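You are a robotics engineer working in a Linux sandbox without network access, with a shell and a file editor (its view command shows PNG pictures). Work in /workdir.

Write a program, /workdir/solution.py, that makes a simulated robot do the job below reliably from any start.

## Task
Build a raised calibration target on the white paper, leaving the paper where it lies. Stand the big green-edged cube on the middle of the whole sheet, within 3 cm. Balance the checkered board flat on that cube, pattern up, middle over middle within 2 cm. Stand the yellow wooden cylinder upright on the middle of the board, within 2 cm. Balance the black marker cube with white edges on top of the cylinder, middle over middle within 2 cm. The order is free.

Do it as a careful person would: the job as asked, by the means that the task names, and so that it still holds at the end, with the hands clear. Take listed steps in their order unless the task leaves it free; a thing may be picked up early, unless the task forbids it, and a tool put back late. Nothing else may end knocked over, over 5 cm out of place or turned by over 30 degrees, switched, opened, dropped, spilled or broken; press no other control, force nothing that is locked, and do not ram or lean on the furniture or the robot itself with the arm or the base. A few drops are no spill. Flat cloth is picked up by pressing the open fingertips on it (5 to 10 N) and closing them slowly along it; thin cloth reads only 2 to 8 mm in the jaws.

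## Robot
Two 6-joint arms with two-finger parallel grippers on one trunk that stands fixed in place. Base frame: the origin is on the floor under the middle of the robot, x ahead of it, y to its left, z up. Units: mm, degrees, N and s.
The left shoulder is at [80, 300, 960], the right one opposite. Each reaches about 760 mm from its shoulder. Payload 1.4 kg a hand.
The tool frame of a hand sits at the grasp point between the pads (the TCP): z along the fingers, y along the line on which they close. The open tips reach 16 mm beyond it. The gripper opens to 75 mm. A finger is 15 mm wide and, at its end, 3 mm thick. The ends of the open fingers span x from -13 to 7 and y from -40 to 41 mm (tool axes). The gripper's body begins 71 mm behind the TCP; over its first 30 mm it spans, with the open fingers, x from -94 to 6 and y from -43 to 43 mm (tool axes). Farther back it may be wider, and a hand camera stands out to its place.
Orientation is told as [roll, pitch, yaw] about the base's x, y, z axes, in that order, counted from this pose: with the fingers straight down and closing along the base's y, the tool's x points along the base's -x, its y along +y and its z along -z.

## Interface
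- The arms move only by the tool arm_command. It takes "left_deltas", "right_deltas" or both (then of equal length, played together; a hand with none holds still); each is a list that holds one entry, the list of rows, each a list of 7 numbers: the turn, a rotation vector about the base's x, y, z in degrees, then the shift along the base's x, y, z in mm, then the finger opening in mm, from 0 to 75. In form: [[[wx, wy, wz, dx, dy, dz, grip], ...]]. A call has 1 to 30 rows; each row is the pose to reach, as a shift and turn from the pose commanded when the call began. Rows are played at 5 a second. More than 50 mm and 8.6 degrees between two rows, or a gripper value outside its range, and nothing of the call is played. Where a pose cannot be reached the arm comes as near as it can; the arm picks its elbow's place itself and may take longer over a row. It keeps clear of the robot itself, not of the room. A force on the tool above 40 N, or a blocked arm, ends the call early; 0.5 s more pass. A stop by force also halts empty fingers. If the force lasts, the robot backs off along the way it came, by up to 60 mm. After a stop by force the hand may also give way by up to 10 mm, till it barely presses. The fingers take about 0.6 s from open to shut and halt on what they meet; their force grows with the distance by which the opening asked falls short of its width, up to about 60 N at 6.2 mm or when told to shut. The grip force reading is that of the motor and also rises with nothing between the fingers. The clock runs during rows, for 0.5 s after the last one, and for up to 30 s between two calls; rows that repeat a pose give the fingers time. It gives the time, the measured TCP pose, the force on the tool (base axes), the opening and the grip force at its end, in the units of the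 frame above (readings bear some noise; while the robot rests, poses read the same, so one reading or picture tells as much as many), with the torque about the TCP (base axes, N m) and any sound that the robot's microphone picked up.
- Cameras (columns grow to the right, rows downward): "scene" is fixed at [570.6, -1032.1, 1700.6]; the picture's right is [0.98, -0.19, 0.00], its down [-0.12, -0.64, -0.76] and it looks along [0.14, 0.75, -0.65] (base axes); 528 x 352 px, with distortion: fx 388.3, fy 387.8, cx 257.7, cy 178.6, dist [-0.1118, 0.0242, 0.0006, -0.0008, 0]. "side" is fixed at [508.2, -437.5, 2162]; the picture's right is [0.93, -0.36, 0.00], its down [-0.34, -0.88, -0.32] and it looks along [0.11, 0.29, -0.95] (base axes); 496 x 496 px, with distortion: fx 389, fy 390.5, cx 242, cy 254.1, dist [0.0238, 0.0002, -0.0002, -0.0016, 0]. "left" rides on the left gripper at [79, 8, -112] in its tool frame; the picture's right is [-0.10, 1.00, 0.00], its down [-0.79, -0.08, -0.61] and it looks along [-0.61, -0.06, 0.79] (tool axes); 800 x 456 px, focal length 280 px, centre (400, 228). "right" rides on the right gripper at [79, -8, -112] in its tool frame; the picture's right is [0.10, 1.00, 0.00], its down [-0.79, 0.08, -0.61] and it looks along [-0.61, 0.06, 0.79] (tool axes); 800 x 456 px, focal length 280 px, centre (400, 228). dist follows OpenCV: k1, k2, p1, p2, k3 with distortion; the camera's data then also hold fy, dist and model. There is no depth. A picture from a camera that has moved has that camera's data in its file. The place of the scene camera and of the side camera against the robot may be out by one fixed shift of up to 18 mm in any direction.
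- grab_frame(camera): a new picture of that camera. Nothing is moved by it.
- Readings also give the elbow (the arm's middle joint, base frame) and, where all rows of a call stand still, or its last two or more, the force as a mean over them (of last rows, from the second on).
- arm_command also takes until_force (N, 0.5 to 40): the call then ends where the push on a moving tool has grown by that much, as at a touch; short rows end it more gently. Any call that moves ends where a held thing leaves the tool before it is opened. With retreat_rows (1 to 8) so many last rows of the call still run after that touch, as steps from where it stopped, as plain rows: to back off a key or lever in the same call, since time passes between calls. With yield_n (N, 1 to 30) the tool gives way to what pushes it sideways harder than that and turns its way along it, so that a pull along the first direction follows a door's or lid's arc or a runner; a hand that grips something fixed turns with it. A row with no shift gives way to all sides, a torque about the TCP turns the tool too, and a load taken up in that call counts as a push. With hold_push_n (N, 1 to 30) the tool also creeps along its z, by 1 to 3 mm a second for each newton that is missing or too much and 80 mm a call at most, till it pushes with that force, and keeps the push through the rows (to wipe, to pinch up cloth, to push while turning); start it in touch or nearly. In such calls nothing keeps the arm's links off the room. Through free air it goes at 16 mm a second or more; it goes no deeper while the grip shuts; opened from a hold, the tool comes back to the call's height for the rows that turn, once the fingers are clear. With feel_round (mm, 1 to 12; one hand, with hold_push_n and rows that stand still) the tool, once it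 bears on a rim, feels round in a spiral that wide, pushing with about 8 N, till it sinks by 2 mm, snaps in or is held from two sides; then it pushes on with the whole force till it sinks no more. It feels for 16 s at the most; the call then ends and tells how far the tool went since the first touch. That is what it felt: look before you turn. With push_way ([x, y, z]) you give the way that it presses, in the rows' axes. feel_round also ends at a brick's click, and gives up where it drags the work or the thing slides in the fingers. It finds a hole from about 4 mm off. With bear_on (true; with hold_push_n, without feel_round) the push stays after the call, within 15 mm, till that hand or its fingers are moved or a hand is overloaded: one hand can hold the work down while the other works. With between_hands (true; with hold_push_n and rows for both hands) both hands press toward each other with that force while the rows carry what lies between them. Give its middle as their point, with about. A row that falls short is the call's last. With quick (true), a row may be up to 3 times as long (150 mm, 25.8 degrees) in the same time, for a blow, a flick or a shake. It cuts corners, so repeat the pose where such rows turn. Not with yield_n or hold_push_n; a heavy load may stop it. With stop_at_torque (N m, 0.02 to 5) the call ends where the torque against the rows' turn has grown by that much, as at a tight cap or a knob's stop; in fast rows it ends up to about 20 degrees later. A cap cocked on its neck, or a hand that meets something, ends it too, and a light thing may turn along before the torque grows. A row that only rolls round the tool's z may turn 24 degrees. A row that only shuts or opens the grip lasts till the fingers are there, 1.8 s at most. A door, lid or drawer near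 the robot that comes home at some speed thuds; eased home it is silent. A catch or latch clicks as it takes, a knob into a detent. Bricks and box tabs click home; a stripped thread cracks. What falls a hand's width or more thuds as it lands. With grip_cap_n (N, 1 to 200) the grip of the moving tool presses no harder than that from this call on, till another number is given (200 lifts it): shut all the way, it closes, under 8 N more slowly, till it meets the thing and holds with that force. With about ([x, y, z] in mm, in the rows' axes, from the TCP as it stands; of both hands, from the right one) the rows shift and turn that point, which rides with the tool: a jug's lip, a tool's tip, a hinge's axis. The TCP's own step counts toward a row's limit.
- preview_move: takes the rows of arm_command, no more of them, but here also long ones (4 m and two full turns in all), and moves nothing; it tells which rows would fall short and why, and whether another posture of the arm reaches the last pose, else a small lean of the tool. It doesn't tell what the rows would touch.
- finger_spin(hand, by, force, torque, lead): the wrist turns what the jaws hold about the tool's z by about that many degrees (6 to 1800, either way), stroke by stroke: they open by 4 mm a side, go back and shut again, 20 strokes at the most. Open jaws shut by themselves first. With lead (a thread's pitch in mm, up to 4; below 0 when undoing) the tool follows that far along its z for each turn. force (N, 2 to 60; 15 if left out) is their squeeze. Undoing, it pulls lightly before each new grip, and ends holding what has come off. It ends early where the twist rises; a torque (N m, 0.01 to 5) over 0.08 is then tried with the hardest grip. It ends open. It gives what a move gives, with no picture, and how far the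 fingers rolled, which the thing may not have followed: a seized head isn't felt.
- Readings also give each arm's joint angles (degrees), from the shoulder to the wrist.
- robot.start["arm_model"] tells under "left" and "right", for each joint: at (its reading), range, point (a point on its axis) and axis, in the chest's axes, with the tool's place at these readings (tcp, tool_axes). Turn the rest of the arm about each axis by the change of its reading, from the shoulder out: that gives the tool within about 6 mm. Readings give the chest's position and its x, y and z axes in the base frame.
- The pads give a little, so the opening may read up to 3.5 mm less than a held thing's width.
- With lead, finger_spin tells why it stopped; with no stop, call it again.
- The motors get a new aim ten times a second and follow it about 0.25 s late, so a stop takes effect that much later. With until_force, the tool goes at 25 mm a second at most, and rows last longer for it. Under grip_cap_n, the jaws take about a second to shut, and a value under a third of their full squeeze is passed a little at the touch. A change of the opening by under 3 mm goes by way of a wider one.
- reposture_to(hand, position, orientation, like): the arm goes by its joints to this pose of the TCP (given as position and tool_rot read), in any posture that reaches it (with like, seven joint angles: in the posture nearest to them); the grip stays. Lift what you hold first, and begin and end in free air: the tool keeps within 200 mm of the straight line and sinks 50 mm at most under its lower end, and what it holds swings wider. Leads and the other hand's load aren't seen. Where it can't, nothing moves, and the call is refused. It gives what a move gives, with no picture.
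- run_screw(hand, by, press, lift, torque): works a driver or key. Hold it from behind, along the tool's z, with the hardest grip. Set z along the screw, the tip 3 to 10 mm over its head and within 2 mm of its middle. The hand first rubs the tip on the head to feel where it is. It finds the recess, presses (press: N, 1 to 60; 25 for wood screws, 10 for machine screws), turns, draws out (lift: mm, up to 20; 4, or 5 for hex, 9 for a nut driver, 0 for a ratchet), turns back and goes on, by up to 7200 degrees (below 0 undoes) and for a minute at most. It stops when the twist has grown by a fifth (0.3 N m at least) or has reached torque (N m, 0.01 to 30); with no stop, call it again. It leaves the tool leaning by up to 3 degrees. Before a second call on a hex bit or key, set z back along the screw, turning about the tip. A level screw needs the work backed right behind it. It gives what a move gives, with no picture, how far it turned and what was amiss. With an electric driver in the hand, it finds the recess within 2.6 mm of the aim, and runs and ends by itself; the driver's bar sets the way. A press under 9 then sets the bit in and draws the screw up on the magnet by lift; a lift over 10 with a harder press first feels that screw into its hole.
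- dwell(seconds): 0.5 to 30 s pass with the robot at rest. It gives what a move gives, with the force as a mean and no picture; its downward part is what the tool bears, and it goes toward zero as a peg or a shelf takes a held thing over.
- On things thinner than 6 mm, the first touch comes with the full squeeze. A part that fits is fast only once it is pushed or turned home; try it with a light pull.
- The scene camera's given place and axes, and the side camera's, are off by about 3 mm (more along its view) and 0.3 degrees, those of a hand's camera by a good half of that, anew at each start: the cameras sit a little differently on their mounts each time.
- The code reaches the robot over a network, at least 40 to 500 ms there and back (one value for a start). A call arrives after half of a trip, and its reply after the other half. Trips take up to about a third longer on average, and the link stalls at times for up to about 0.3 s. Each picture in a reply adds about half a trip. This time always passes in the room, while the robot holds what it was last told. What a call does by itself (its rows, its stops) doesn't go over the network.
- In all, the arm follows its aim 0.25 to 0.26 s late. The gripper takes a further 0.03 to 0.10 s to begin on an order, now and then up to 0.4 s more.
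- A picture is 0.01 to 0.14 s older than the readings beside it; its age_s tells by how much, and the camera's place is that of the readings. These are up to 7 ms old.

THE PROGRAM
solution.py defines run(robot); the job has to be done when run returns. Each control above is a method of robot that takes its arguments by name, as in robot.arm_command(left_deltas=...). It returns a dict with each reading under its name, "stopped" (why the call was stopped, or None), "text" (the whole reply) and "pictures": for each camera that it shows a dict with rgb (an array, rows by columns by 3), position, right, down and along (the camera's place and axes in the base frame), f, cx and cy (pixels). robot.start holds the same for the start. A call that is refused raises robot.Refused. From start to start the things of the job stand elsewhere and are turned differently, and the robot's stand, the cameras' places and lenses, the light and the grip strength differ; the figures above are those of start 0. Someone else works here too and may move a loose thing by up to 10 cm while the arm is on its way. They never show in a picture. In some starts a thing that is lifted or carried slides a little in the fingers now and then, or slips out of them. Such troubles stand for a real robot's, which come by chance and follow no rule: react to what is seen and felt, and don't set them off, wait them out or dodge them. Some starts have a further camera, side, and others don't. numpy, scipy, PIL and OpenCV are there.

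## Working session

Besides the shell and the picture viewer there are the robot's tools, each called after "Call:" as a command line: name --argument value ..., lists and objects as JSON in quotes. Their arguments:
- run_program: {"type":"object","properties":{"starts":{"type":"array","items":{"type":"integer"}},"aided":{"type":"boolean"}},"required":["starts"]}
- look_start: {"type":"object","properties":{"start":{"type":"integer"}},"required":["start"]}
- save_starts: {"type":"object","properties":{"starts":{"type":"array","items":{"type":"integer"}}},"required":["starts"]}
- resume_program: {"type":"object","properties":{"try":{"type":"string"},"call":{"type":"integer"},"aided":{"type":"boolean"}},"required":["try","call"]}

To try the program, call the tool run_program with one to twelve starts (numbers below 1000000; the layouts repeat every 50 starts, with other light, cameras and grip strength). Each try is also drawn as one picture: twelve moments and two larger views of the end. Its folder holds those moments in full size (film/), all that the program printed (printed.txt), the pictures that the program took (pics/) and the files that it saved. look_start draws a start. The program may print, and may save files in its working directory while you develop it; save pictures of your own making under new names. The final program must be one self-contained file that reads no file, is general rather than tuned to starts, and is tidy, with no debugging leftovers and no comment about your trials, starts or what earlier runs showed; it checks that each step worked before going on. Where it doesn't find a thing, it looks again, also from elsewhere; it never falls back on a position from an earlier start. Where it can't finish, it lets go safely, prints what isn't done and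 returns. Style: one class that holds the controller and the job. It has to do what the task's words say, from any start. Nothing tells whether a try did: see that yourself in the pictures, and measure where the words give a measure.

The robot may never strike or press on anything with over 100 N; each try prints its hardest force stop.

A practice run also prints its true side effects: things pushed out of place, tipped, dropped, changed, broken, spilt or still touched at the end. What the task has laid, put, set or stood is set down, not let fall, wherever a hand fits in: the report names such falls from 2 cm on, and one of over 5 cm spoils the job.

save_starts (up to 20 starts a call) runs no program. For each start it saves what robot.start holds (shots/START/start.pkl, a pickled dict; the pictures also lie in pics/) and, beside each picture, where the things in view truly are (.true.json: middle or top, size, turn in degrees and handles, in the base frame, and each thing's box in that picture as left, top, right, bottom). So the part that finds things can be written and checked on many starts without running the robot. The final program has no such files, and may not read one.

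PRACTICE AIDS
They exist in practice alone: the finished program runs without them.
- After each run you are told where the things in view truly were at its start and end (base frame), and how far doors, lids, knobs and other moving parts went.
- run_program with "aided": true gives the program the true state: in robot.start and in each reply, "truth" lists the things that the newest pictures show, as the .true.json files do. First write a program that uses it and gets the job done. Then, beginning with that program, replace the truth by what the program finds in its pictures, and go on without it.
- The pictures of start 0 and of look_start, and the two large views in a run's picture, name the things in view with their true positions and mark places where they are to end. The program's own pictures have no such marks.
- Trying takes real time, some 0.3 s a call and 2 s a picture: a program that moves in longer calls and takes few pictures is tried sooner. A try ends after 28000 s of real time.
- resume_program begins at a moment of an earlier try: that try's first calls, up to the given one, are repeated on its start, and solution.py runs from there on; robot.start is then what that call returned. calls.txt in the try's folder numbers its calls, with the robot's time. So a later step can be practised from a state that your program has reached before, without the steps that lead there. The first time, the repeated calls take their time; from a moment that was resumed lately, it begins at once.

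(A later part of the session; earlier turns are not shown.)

```bash
cd /workdir; cat dev/p1_geometry.py dev/p6_job.py
```

```text
"""Builds a raised calibration target on the paper: green cube, board, cylinder, marker cube.

The hand cameras fit edge models of the things. One Kalman filter joins these fits into the
things' places and into each arm's calibration. Grips and routes are chosen by searching a
kinematic and collision model. The board is too wide for the jaws, so it is first drawn over the
bench's front edge and then taken by its rim.

Units are mm and degrees. A pose is a 4 x 4 matrix in the base frame; most functions also take
stacks of poses.
"""
from itertools import product

import cv2
import numpy as np
from scipy.spatial.transform import Rotation

# ---------------------------------------------------------------- the things

BENCH_Z = 860.0
NEAREST_EDGE = 280.0
LAYERS = ("green", "board", "cylinder", "marker")
SIZE = {
    "paper": np.array([279.4, 215.9, 0.5]),
    "board": np.array([150.0, 110.0, 18.0]),
    "green": np.array([60.0, 60.0, 60.0]),
    "marker": np.array([50.0, 50.0, 50.0]),
    "cylinder": np.array([36.0, 36.0, 70.0]),
    "blue": np.array([40.0, 40.0, 40.0]),
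}
LABEL = {"paper": "paper", "board": "checkered board", "green": "green cube",
         "marker": "marker cube", "cylinder": "cylinder", "blue": "blue cube"}
WEIGHT = {"green": 1.4, "board": 2.0, "cylinder": 0.45, "marker": 1.0}  # N
SUPPORT = dict(zip(LAYERS, ("paper",) + LAYERS))
ALLOWED_OFFSET = {"green": 30.0, "board": 20.0, "cylinder": 20.0, "marker": 20.0}
WANTED_OFFSET = {"green": 22.0, "board": 11.0, "cylinder": 11.0, "marker": 11.0}

# Where a hand's camera looks first (y counts toward the hand's own side), and where it searches.
SURVEY_POINTS = [(480, 280), (620, 250), (580, 60), (470, 80)]
SEARCH_POINTS = [(x, y) for y in (0, -200, 200, -400, 400) for x in (420, 570, 720)]

# ---------------------------------------------------------------- the robot

SIDE = {"left": 1, "right": -1}
OTHER = {"left": "right", "right": "left"}
OPEN = 75.0
SHOULDER, UPPER_ARM, FOREARM, WRIST_LINK, FOREARM_BEND = 20.0, 264.0, 252.2, 73.9, 13.77
LEAST_FOLD = 10.0  # The elbow is never straightened further.
TCP_TO_WRIST = np.array([-43.6, 0.0, -166.6])
JOINT_LOW = np.array([-110.0, -80.0, 20.0, -88.0, -88.0, -118.0])
JOINT_HIGH = np.array([110.0, 118.0, 172.0, 88.0, 88.0, 118.0])
COMPLIANCE = np.array([0.72, 0.72, 0.72, 5.7, 5.7, 5.7])  # degrees per N m
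IDLE_LAG = np.array([0.2, 0.0, 0.15, 0.2, 0.28, 0.27])
LAG_PER_LEVER = np.array([0.0, 1.7, 0.85, 2.5, 2.5, 0.0])
HAND_MIDDLE = np.array([-30.0, 0.0, -100.0])
BERTH = 28.0  # The room that is left round a travelling hand.
ARM_BERTH = 100.0  # The radius of the room that is left to the other arm.
PLATFORM_MIDDLE, PLATFORM_HALF = np.array([20.0, 0.0, 835.0]), np.array([150.0, 425.0, 27.0])
FINGERS_DOWN = np.diag([-1.0, 1.0, -1.0, 1.0])

# Spheres (x, y, z, radius) in the tool frame; a finger's y counts from its inner face.
FINGER_SPHERES = np.array(
    [(x, 2.5, z, 2.5) for x in (-10.5, -3, 4.5) for z in (13.5, 0)]
    + [(x, 4, -15, 4) for x in (-15, -6, 3)] + [(x, 7, -32, 7) for x in (-30, -15, 0)]
    + [(x, 10, -48, 10) for x in (-52, -28, -3)] + [(x, 13, -62, 13) for x in (-78, -54, -30, -6)])
BODY_SPHERES = np.array(
    [(x, y, -86, 17) for x in (-79, -44, -9) for y in (-33, 0, 33)]
    + [(-44, 0, z, 32) for z in (-115, -142, -167)] + [(x, 0, -120, 7) for x in (5, 30, 55)])
CAMERA_SPHERE = {hand: (85, 8 * side, -120, 18) for hand, side in SIDE.items()}
HAND_OUTLINE = np.array([(0, 0, -15), (-45, 0, -85), (-45, 0, -160), (55, 0, -120)])
FOREARM_SPHERES = np.array([(0, 0, z, 40) for z in (-252, -190, -126, -63, 0)])
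WRIST_SPHERES = np.array([(0, 0, 35, 35), (45, 0, 0, 35)])
PARKED = {hand: np.array([40.0 * side, -10.0, 105.0, 50.0, 0.0, 0.0]) for hand, side in SIDE.items()}

# How far an arm may be from its readings: joint zeros, base pose, camera mount, joint play.
ARM_SPREAD = np.array([0.6, 0.6, 0.7, 3.0, 2.0, 3.0,
                       9.0, 3.0, 3.0, 0.4, 0.4, 0.1,
                       1.7, 1.7, 1.7, 0.2, 0.2, 0.2,
                       0.1, 0.1, 0.1, 0.15, 0.15, 0.15])
ZEROS, BASE, MOUNT, PLAY = (slice(i, i + 6) for i in (0, 6, 12, 18))

# The filter's state: the errors of both arms, then a small step of each thing's pose.
SLOT = {"left": slice(0, 24), "right": slice(24, 48),
        **{name: slice(48 + 6 * i, 54 + 6 * i) for i, name in enumerate(SIZE)}}
ANYWHERE, ANYWHERE_FLAT = [60, 60, 60, 30, 30, 30], [60, 60, 0.4, 0.25, 0.25, 30]
JOSTLE = [2, 2, 0, 0, 0, 1]  # How far a thing may be shifted when another is set on it.


# ---------------------------------------------------------------- poses and kinematics

def about(axis, degrees):
    """Turn about the axis "x", "y" or "z"."""
    angle = np.radians(np.asarray(degrees, float))
    i, j = {"x": (1, 2), "y": (2, 0), "z": (0, 1)}[axis]
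    pose = np.tile(np.eye(4), angle.shape + (1, 1))
    pose[..., i, i] = pose[..., j, j] = np.cos(angle)
    pose[..., j, i], pose[..., i, j] = np.sin(angle), -np.sin(angle)
    return pose


def shift(vector):
    vector = np.asarray(vector, float)
    pose = np.tile(np.eye(4), vector.shape[:-1] + (1, 1))
    pose[..., :3, 3] = vector
    return pose


def rise(height):
    return shift(np.multiply.outer(height, [0.0, 0.0, 1.0]))


def inverse(pose):
    return np.linalg.inv(pose)


def carry_points(pose, points):
    return points @ np.swapaxes(pose[..., :3, :3], -1, -2) + pose[..., None, :3, 3]


def nudged(pose, step):
    """The pose shifted by step[:3] and turned about its own origin by the vector step[3:]."""
    result = pose.copy()
    result[:3, 3] += step[:3]
    result[:3, :3] = cv2.Rodrigues(np.radians(step[3:]))[0] @ pose[:3, :3]
    return result


def step_between(start, end):
    """The step for which nudged(start, step) is end."""
    turn = Rotation.from_matrix(end[:3, :3] @ start[:3, :3].T).as_rotvec(degrees=True)
    return np.r_[end[:3, 3] - start[:3, 3], turn]


def distance(a, b):
    return float(np.linalg.norm(a[:3, 3] - b[:3, 3]))


def bearing(vector):
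    return np.degrees(np.arctan2(vector[..., 1], vector[..., 0]))


def tilt(pose):
    return float(np.degrees(np.arccos(np.clip(pose[2, 2], -1, 1))))


def pointing(heading, pitch, roll=0.0):
    """Tool orientation: pitch 0 is straight down, 90 is level along the heading."""
    return about("z", heading) @ about("y", -np.asarray(pitch)) @ about("z", roll) @ FINGERS_DOWN


def read_pose(reply, hand):
    turn = np.eye(4)
    turn[:3, :3] = Rotation.from_euler("xyz", reply[f"{hand}_tool_rot"], degrees=True).as_matrix()
    return shift(reply[f"{hand}_position"]) @ turn @ FINGERS_DOWN


def arm_frames(joints):
    """Poses of elbow, forearm's end, wrist and tool, seen from the arm's foot."""
    swing, shoulder, elbow, pitch, yaw, roll = np.moveaxis(joints, -1, 0)
    upper = about("z", swing) @ shift([SHOULDER, 0, 0]) @ about("y", shoulder) @ rise(UPPER_ARM)
    fore = upper @ about("y", elbow - FOREARM_BEND) @ rise(FOREARM)
    wrist = fore @ about("y", pitch + FOREARM_BEND - 180) @ rise(-WRIST_LINK)
    tool = wrist @ about("x", yaw) @ about("z", roll) @ FINGERS_DOWN @ shift(-TCP_TO_WRIST)
    return upper, fore, wrist, tool


def arm_joints(tool):
    """Joint angles for a tool pose seen from the arm's foot; too far a pose gives a stretched arm."""
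    wrist = (tool @ shift(TCP_TO_WRIST))[..., :3, 3]
    swing = bearing(wrist)
    local = about("z", -swing) @ tool @ FINGERS_DOWN
    yaw = -np.arcsin(np.clip(local[..., 1, 2], -1, 1))
    lean = np.arctan2(local[..., 0, 2], local[..., 2, 2])
    roll = np.arctan2(local[..., 1, 0], local[..., 1, 1])
    out = np.hypot(wrist[..., 0], wrist[..., 1]) - SHOULDER + WRIST_LINK * np.sin(lean)
    up = wrist[..., 2] + WRIST_LINK * np.cos(lean)
    fold = (out ** 2 + up ** 2 - UPPER_ARM ** 2 - FOREARM ** 2) / (2 * UPPER_ARM * FOREARM)
    fold = np.arccos(np.clip(fold, -1, np.cos(np.radians(LEAST_FOLD))))
    shoulder = np.arctan2(out, up) - np.arctan2(FOREARM * np.sin(fold),
                                                UPPER_ARM + FOREARM * np.cos(fold))
    elbow = fold + np.radians(FOREARM_BEND)
    angles = np.degrees([shoulder, elbow, lean + np.pi - shoulder - elbow, yaw, roll])
    return np.stack([swing, *angles], axis=-1)


def levers(joints, point):
    """By how many metres a point of the tool frame rises for a radian of each joint."""
    up, down = ((arm_frames(joints[..., None, :] + step)[-1] @ shift(point))[..., 2, 3]
                for step in (np.eye(6), -np.eye(6)))
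    return (up - down) / np.radians(2) / 1000


def joint_lag(joints):
    """How far friction lets each joint trail its command; it grows with the weight that the joint bears."""
    return IDLE_LAG + LAG_PER_LEVER * np.abs(levers(joints, HAND_MIDDLE))


def load_sag(joints, name, grip):
    """How far each joint must be sent on to bear a held thing's weight."""
    return COMPLIANCE * WEIGHT[name] * levers(joints, inverse(grip)[:3, 3])


def within_limits(joints):
    return np.clip(joints, JOINT_LOW + 1, JOINT_HIGH - 1)


def joint_path(*stops):
    """Joint angles in small steps through the stops."""
    legs = [np.linspace(a, b, int(np.abs(b - a).max() / 1.5) + 2)[1:] for a, b in zip(stops, stops[1:])]
    return np.vstack([stops[0], *legs])


def joint_margin(joints):
    """The least way that a joint has left; for the elbow, 3 mm of spare reach count as a degree."""
    fold = np.radians(joints[..., 2] - FOREARM_BEND)
    spare_reach = (UPPER_ARM + FOREARM) * (1 - np.cos(fold / 2))
    return np.minimum(np.minimum(joints - JOINT_LOW, JOINT_HIGH - joints).min(axis=-1), spare_reach / 3 - 1)


def straight_line(start, end, spacing):
    step = step_between(start, end)
    count = int(max(np.linalg.norm(step[:3]) / spacing, np.linalg.norm(step[3:]) / 4)) + 1
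    return np.array([nudged(start, step * t) for t in np.linspace(0, 1, count + 1)])


FOOT = {hand: shift([60.0, 300.0 * side, 960.0]) for hand, side in SIDE.items()}


# ---------------------------------------------------------------- shapes

END_OVER_END = about("x", 180)
CUBE_TURNS = np.array([face @ about("z", spin) for spin in (0, 90, 180, 270) for face in (
    np.eye(4), about("x", 90), about("x", -90), about("y", 90), about("y", -90), END_OVER_END)])


def corners(name):
    if name != "cylinder":
        return np.array(list(product((-0.5, 0.5), repeat=3))) * SIZE[name]
    angles = np.radians(np.arange(0, 360, 10))
    return np.array([(np.cos(a), np.sin(a), end) for a in angles for end in (-1, 1)]) * SIZE[name] / 2


def skin(name):
    """Points spread over a thing's surface."""
    axes = [np.linspace(-size / 2, size / 2, int(size / 28) + 2) for size in SIZE[name]]
    points = np.array(list(product(*axes)))
    if name == "cylinder":
        points[:, :2] *= SIZE[name][0] / 2 / np.maximum(np.hypot(*points.T[:2]), 1)[:, None]
    return points


def box_distance(points, half):
    outside = np.abs(points) - half
    return np.linalg.norm(np.maximum(outside, 0), axis=-1) + np.minimum(outside.max(axis=-1), 0)


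def thing_distance(name, pose, points):
    local = (points - pose[:3, 3]) @ pose[:3, :3]
    if name == "cylinder":
        local = np.stack([np.hypot(local[..., 0], local[..., 1]), local[..., 2]], axis=-1)
        return box_distance(local, SIZE[name][1:] / 2)
    return box_distance(local, SIZE[name] / 2)


def likest(name, pose, model):
    """Of the poses in which the thing looks just the same, the one turned most like model."""
    if name == "cylinder":
        axis = pose[:3, 2] * (1 if pose[:3, 2] @ model[:3, 2] >= 0 else -1)
        turn = Rotation.align_vectors([axis], [model[:3, 2]])[0].as_rotvec(degrees=True)
        return nudged(model, np.r_[pose[:3, 3] - model[:3, 3], turn])
    turns = {"board": np.eye(4)[None], "paper": about("z", [0, 180])}.get(name, CUBE_TURNS)
    options = pose @ turns
    return options[np.argmax((options[:, :3, :3] * model[:3, :3]).sum(axis=(1, 2)))]


def lying(name, pose):
    return name == "cylinder" and 45 < tilt(pose) < 135


def toppled(pose, before):
    """The cylinder's pose with its z toward the end that was its top: it falls away from its foot."""
    foot = (before @ rise(-SIZE["cylinder"][2] / 2))[:3, 3]
    return pose if pose[:3, 2] @ (pose[:3, 3] - foot) > 0 else pose @ END_OVER_END


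def standing(name, place, yaw, level):
    return shift([place[0], place[1], level + SIZE[name][2] / 2]) @ about("z", yaw)


def top_of(name, pose):
    return float(carry_points(pose, corners(name))[:, 2].max())


def bottom_of(name, pose):
    return float(carry_points(pose, corners(name))[:, 2].min())


# ---------------------------------------------------------------- grips

RIM_DEPTH = 16.0  # So far inside the board's rim the TCP goes.
PAD_CORNERS = np.array(list(product((-9, 6), [0], (0, 14))))


def block_grips(*seats):
    """Tool poses in an upright thing's frame with the jaws closing level, and what each costs.

    A seat is the TCP's height over the middle and how far it stays short of it.
    """
    choices = list(product(seats, range(-40, 96, 4)))
    return (np.array([rise(height) @ pointing(0, pitch) @ rise(-short) for (height, short), pitch in choices]),
            np.array([0.004 * height + 0.02 * short + 0.001 * abs(pitch - 30)
                      for (height, short), pitch in choices]))


def rim_grips():
    """Tool poses in the board's frame with the jaws round its rim, and what each costs."""
    half = SIZE["board"] / 2 - [RIM_DEPTH, RIM_DEPTH, 9]
    grips, costs = [], []
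    for x, y, heading, roll in product(np.linspace(-1, 1, 7), np.linspace(-1, 1, 5), range(0, 360, 15), (-90, 90)):
        grip = shift(half * [x, y, 0]) @ pointing(heading, 90, roll)
        middle = inverse(grip)[:3, 3]
        parts = np.vstack([BODY_SPHERES, CAMERA_SPHERE["left"]])
        room = box_distance(carry_points(grip, parts[:, :3]), SIZE["board"] / 2) - parts[:, 3]
        pad = box_distance(carry_points(grip, PAD_CORNERS), SIZE["board"] / 2 + [0, 0, 50])
        if max(abs(x), abs(y)) == 1 and room.min() > 12 and pad.max() < -3 and middle[2] > 0:
            grips.append(grip)
            costs.append(0.002 * np.linalg.norm(middle) + 0.003 * abs(middle[0]))
    return np.array(grips), np.array(costs)


def cylinder_grips():
    """Grips from the cylinder's top end and, for when it lies, from its foot."""
    grips, costs = block_grips((8, 0), (14, 0), (20, 0), (12, 8), (22, 7), (30, 9))
    return np.concatenate([grips, END_OVER_END @ grips]), np.tile(costs, 2)


GRIPS = {"green": block_grips((3, 0), (13, 0), (13, 10), (15, 20)), "marker": block_grips((3, 0), (10, 0), (10, 7)),
         "cylinder": cylinder_grips(), "board": rim_grips()}
GRIP_WIDTH = {"green": 60.0, "board": 18.0, "cylinder": 36.0, "marker": 50.0}
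APPROACH_WIDTH = {"green": OPEN, "board": 52.0, "cylinder": OPEN, "marker": OPEN}
LEAST_EASE = 0.1  # A plan that comes nearer to an obstacle or a joint's end is not carried out.
BACK_OFF, LIFT, HOVER, PROBE = 60.0, 30.0, 10.0, 7.0
FOOTHOLD = 16.0  # So far behind the bench's edge the overhanging board's middle stays.
< truncated lines 343-400 >
... calibrates both arms while they look the bench over."""
        for hand in SIDE:
            self.glide(hand, rise(110) @ self.tool(hand), FAST)
            self.follow(hand, joint_path(self.joints(hand), PARKED[hand]), FAST)
        for hand, side in SIDE.items():
            for x, y in SURVEY_POINTS:
                self.look_at(np.array([x, y * side, BENCH_Z]), hands=[hand])
            self.park(hand)

    # ------------------------------------------------------------ handling things

    def holds(self, hand, name):
        return -7 < self.width(hand) - GRIP_WIDTH[name] < 6

    def has_moved(self, name, before, tolerance=8):
        step = step_between(before, likest(name, self.things[name], before))
        return max(np.linalg.norm(step[:3]), 1.3 * np.linalg.norm(step[3:])) > tolerance

    def disturbed(self, name, before):
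        """Whether the thing, or any other, has left the pose that it has in the scene `before`."""
        return bool(self.doubted) or any(self.has_moved(other, pose, 8 if other == name else 20)
                                         for other, pose in before.items())

    def following(self, name, before):
        """The motion that takes a thing from where it was thought to be to where it is."""
        return likest(name, self.things[name], before) @ inverse(before)

    def close_in(self, hand, name, opening, standoff, tool):
        """Comes down to a thing in stages, looking at each. If anything has been moved, it goes back: False."""
        before, way_back = dict(self.things), []
        self.park(OTHER[hand])
        self.set_fingers(hand, opening)
        self.travel(hand, self.overhead(hand, standoff))
        if name not in self.look(hand, name):
            if name not in self.look_at(before[name][:3, 3], name, hands=[OTHER[hand]]):
                self.doubted.add(name)
                raise RuntimeError(f"the {LABEL[name]} is not where it was")
            self.park(OTHER[hand])
        for station, tolerance in ((standoff, 4), (tool, 2.5)):
            if not self.disturbed(name, before):
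                way_back.insert(0, self.tool(hand))
                self.glide_exactly(hand, self.following(name, before[name]) @ station, SLOW, tolerance)
                self.look(hand, name)
        if not self.disturbed(name, before):
            return True
        for station in way_back:
            self.glide(hand, station, SLOW)
        return False

    def pull_board(self, plan):
        """Draws the board over the front edge."""
        hand, (start, end) = plan["hand"], plan["stroke"]
        hooked = inverse(start @ shift([HOOK_GAP, 0, 0])) @ self.things["board"]
        if not self.close_in(hand, "board", OPEN, rise(18) @ start, start):
            return
        for tool in [shift([LAST_PULL, 0, 0]) @ end] * (distance(start, end) > 2 * LAST_PULL) + [end]:
            self.glide_exactly(hand, tool, SLOW, 3.5)
            expected = self.resting("board", tool @ hooked)
            self.assume("board", expected, [10, 10, 0.4, 0.25, 0.25, 6])
            if "board" not in self.look(hand, "board") or self.has_moved("board", expected, 20):
                break
        self.doubted.add("board")
        unhooked = shift([6, 0, 2]) @ self.tool(hand)
        self.glide(hand, unhooked, SLOW)
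        self.glide(hand, rise(HOOK_LIFT) @ unhooked, SLOW)
        self.find_edge()

    def pick(self, plan):
        """Takes a thing and lifts it; False if something has been moved and the plan is out of date."""
        hand, name, tool = plan["hand"], plan["name"], plan["tool"]
        if not self.close_in(hand, name, APPROACH_WIDTH[name], tool @ rise(10 - BACK_OFF), tool):
            return False
        seat = inverse(self.tool(hand)) @ likest(name, self.things[name], tool @ inverse(plan["grip"]))
        hold = inverse(plan["grip"])
        hold[[0, 2], 3] = seat[[0, 2], 3]
        self.set_fingers(hand, *np.linspace(APPROACH_WIDTH[name], GRIP_WIDTH[name] - 8, 6)[1:], 0, 0)
        self.held[hand] = name, inverse(hold)
        self.taken_from = self.things.pop(name)
        sunk = max(BENCH_Z - bottom_of(name, self.scene()[name]), 0)
        self.glide(hand, rise(LIFT + sunk) @ self.tool(hand), SLOW)
        if not self.holds(hand, name):
            raise RuntimeError(f"the {LABEL[name]} is not in the fingers")
        return True

    def check_grip(self, hand, *wanted):
        """Sees how the thing sits in the fingers; the other hand looks for what this one cannot see."""
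        name = self.held[hand][0]
        if not self.holds(hand, name):
            raise RuntimeError(f"the {LABEL[name]} has left the fingers")
        missing = {name, *wanted} - self.look(hand, *wanted)
        if missing:
            point = self.scene()[name][:3, 3] - [0, 0, 0 if name in missing else 40]
            missing -= self.look_at(point, *wanted, hands=[OTHER[hand]])
        return missing

    def aim(self, hand, targets):
        """The target on which the thing is easiest to set down as it is held, a little aslant if need be."""
        name, grip = self.held[hand]
        axis, leans = ("x", [0, -7, 7, -14, 14, -21, 21]) if name == "board" else ("y", [0, -4, 4])
        grips = grip @ about(axis, leans)
        ease, poses = self.place_options(hand, name, targets, grips, self.world(hand, parked=True))
        best = np.argmax(np.minimum(ease, 0.3) - 0.015 * np.abs(leans) + (ease > 0))
        return poses[best] @ grips[best] @ inverse(grip) if ease[best] > 0 else None

    def place(self, hand, spare_places=None):
        """Sets the held thing down on the tower or on one of the spare places."""
        name, on_tower = self.held[hand][0], spare_places is None
        wanted, target = [SUPPORT[name]] * on_tower, None
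        self.park(OTHER[hand])
        for turn in range(5):
            options = self.tower_targets(name) if on_tower else spare_places
            if turn:
                options = options[[np.argmin([np.linalg.norm(step_between(target, each)) for each in options])]]
            target = self.aim(hand, options)
            if target is None:
                raise RuntimeError(f"the {LABEL[name]} cannot be set down as it is held")
            miss = step_between(self.scene()[name], rise(HOVER) @ target)
            if turn > 1 and np.hypot(*miss[:2]) < 5 and np.linalg.norm(miss[3:]) < 3 or turn == 4:
                break
            if not turn:
                self.travel(hand, within_limits(self.joints_for(hand, rise(LIFT) @ target @ self.held[hand][1])))
            elif np.hypot(*miss[:2]) < 30:
                self.glide_exactly(hand, rise(HOVER) @ target @ self.held[hand][1], SLOW, 4)
            else:
                raise RuntimeError(f"the place for the {LABEL[name]} has moved")
            missing = self.check_grip(hand, *([] if turn else wanted))
            if missing - {name} or (on_tower and self.next_layer() != name):
                self.doubted.update(wanted)
                raise RuntimeError(f"the {LABEL[SUPPORT[name]]} is not where it was")
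        self.set_down(hand, target)
        (self.placings if on_tower else self.relays)[name] += 1

    def set_down(self, hand, target):
        """Lowers the held thing, lets what is under it take its weight, lets go and draws back."""
        name, grip = self.held[hand]
        for _ in range(3):
            self.glide(hand, rise(-1.5) @ target @ grip, CREEPING)
            if self.scene()[name][2, 3] < target[2, 3] + 1:
                break
        if name == "cylinder":
            # Its plain sides show only poorly how far it has slid along its axis.
            self.feel_down(hand)
        self.relax(hand)
        pose = self.scene()[name]
        pose[2, 3] = target[2, 3]
        self.set_fingers(hand, *np.linspace(GRIP_WIDTH[name] - 2, APPROACH_WIDTH[name], 5), APPROACH_WIDTH[name])
        del self.held[hand]
        self.assume(name, self.resting(name, pose), [4, 4, 0.4, 0.25, 0.25, 4])
        support = SLOT[SUPPORT[name]]
        self.covariance[support, support] += np.diag(np.square(JOSTLE))
        self.doubted.add(name)
        self.fallen.discard(name)
        self.failed_placings = 0
        self.glide(hand, self.tool(hand) @ rise(-BACK_OFF), SLOW)
        self.look(hand)

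    # ------------------------------------------------------------ the job

    def burden(self, name):
        """The layer that rests on a thing, if there is one."""
        lower = self.things[name]
        for other, pose in self.things.items():
            if other in LAYERS and other != name and abs(bottom_of(other, pose) - top_of(name, lower)) < 6 \
                    and thing_distance(name, lower, np.r_[pose[:2, 3], lower[2, 3]]) < 3:
                return other
        return None

    def offset(self, name):
        """How far a layer is from the middle of its support; infinite if it does not stand on it."""
        below = SUPPORT.get(name)
        if name not in self.things or below not in self.things:
            return np.inf
        pose, support = likest(name, self.things[name], np.eye(4)), self.things[below]
        offset = float(np.hypot(*(pose - support)[:2, 3]))
        stands = tilt(pose) < 8 and abs(bottom_of(name, pose) - top_of(below, support)) < 6 and offset < 60
        return offset if stands and (below == "paper" or self.offset(below) < np.inf) else np.inf

    def next_layer(self):
        """The lowest layer that was not set down well enough; the limit is tighter while it is bare."""
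        in_hand = [name for name, _ in self.held.values()]
        for name, upper in zip(LAYERS, LAYERS[1:] + (None,)):
            lenient = upper in in_hand or self.offset(upper) < np.inf or self.placings[name] > 2
            if name in self.fallen or self.offset(name) > (ALLOWED_OFFSET if lenient else WANTED_OFFSET)[name]:
                return name
        return None

    def resume_placing(self, hand, next_layer):
        """Goes on with a thing that is still held; after several failures it is put aside for a new grip."""
        name = self.held[hand][0]
        spare_places = self.spare_places(name)
        due = name == next_layer and self.aim(hand, self.tower_targets(name)) is not None
        regrip = self.failed_placings > 2 and self.aim(hand, spare_places) is not None
        if self.failed_placings > 4:
            self.let_go(hand)
        else:
            self.place(hand, None if due and not regrip else spare_places)

    def work(self):
        """Does one step; False when nothing is left to do."""
        in_hand = [name for name, _ in self.held.values()]
        for name in (*reversed(LAYERS), "paper", "blue"):
            if name in self.things:
                if name in self.doubted and not self.burden(name):
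                    self.find(name)
            elif name not in (*in_hand, "blue"):
                self.find(name)
        self.doubted.clear()
        if self.edge == NEAREST_EDGE:
            self.find_edge()
        name = self.next_layer()
        if self.held:
            self.resume_placing(next(iter(self.held)), name)
            return True
        if name is None:
            return False
        plan = self.plan_step(name)
        if plan["ease"] < LEAST_EASE:
            self.fallen.discard(name)
            if lying(name, self.things[name]):
                # It may still be possible to stand it on its other end.
                self.things[name] = self.things[name] @ END_OVER_END
            raise RuntimeError(f"no way to take the {LABEL[name]}")
        if "stroke" in plan:
            self.pull_board(plan)
        elif self.pick(plan):
            self.place(plan["hand"], plan["targets"] if plan.get("relay") else None)
        return True

    def recover(self):
        """After a setback: notes what has left the fingers, draws the hands back and doubts the tower."""
        self.unrest = min(self.unrest + 0.015, 0.1)
        for hand, (name, _) in list(self.held.items()):
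            pose = self.scene()[name]
            if not self.holds(hand, name):
                del self.held[hand]
                back = (self.taken_from - pose)[:3, 3] * [1, 1, 0]
                pose[:3, 3] += back * OVERRUN / max(np.linalg.norm(back), OVERRUN)
                self.assume(name, self.resting(name, pose), ANYWHERE_FLAT)
                self.doubted.add(name)
                self.fallen.add(name)
            else:
                self.failed_placings += 1
                if bottom_of(name, pose) < self.level_under(name, pose) + LIFT - 10:
                    self.glide(hand, rise(LIFT - 10) @ self.tool(hand), SLOW)
        if not self.held:
            self.doubted |= {name for name in LAYERS if self.offset(name) < np.inf}
        for step, hand in product((self.withdraw, self.park), SIDE):
            if hand not in self.held:
                self.attempt(step, hand)

    def attempt(self, step, *arguments):
        """Runs a step; gives None and tells why if it meets a setback."""
        try:
            return step(*arguments) is not False
        except (RuntimeError, ValueError, cv2.error, self.robot.Refused) as trouble:
            print(f"Setback: {trouble}.")
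            return None

    def let_go(self, hand):
        """Leaves a held thing on a spare place or, failing that, on what is under it well behind the edge."""
        if hand in self.held:
            self.attempt(self.place, hand, self.spare_places(self.held[hand][0]))
        if hand in self.held:
            name, grip = self.held[hand]
            pose = self.scene()[name]
            pose[0, 3] = max(pose[0, 3], self.edge + 2 * FOOTHOLD)
            self.glide_exactly(hand, pose @ grip, SLOW, 8)
            self.set_down(hand, rise(self.level_under(name, pose) - bottom_of(name, pose)) @ pose)

    def build(self):
        """Works until a last look shows the tower finished, or until nothing helps any more."""
        self.attempt(self.survey)
        checked, setbacks = False, 0
        for _ in range(45):
            busy = self.attempt(self.work)
            if busy is None:
                setbacks += 1
                self.attempt(self.recover)
            if setbacks > 14 or (busy is False and checked):
                break
            checked = busy is False
            if checked:
                self.doubted.update(LAYERS)
        for step, hand in product((self.let_go, self.withdraw, self.park), SIDE):
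            self.attempt(step, hand)
        self.report()

    def report(self):
        for name in LAYERS:
            offset, below = self.offset(name), LABEL[SUPPORT[name]]
            if offset == np.inf:
                print(f"Not done: the {LABEL[name]} is not stacked on the {below}.")
            else:
                verdict = "Done" if offset <= ALLOWED_OFFSET[name] else "Not done"
                print(f"{verdict}: the {LABEL[name]} is {offset:.0f} mm from the middle of the {below}.")


def run(robot):
    TowerBuilder(robot).build()
```

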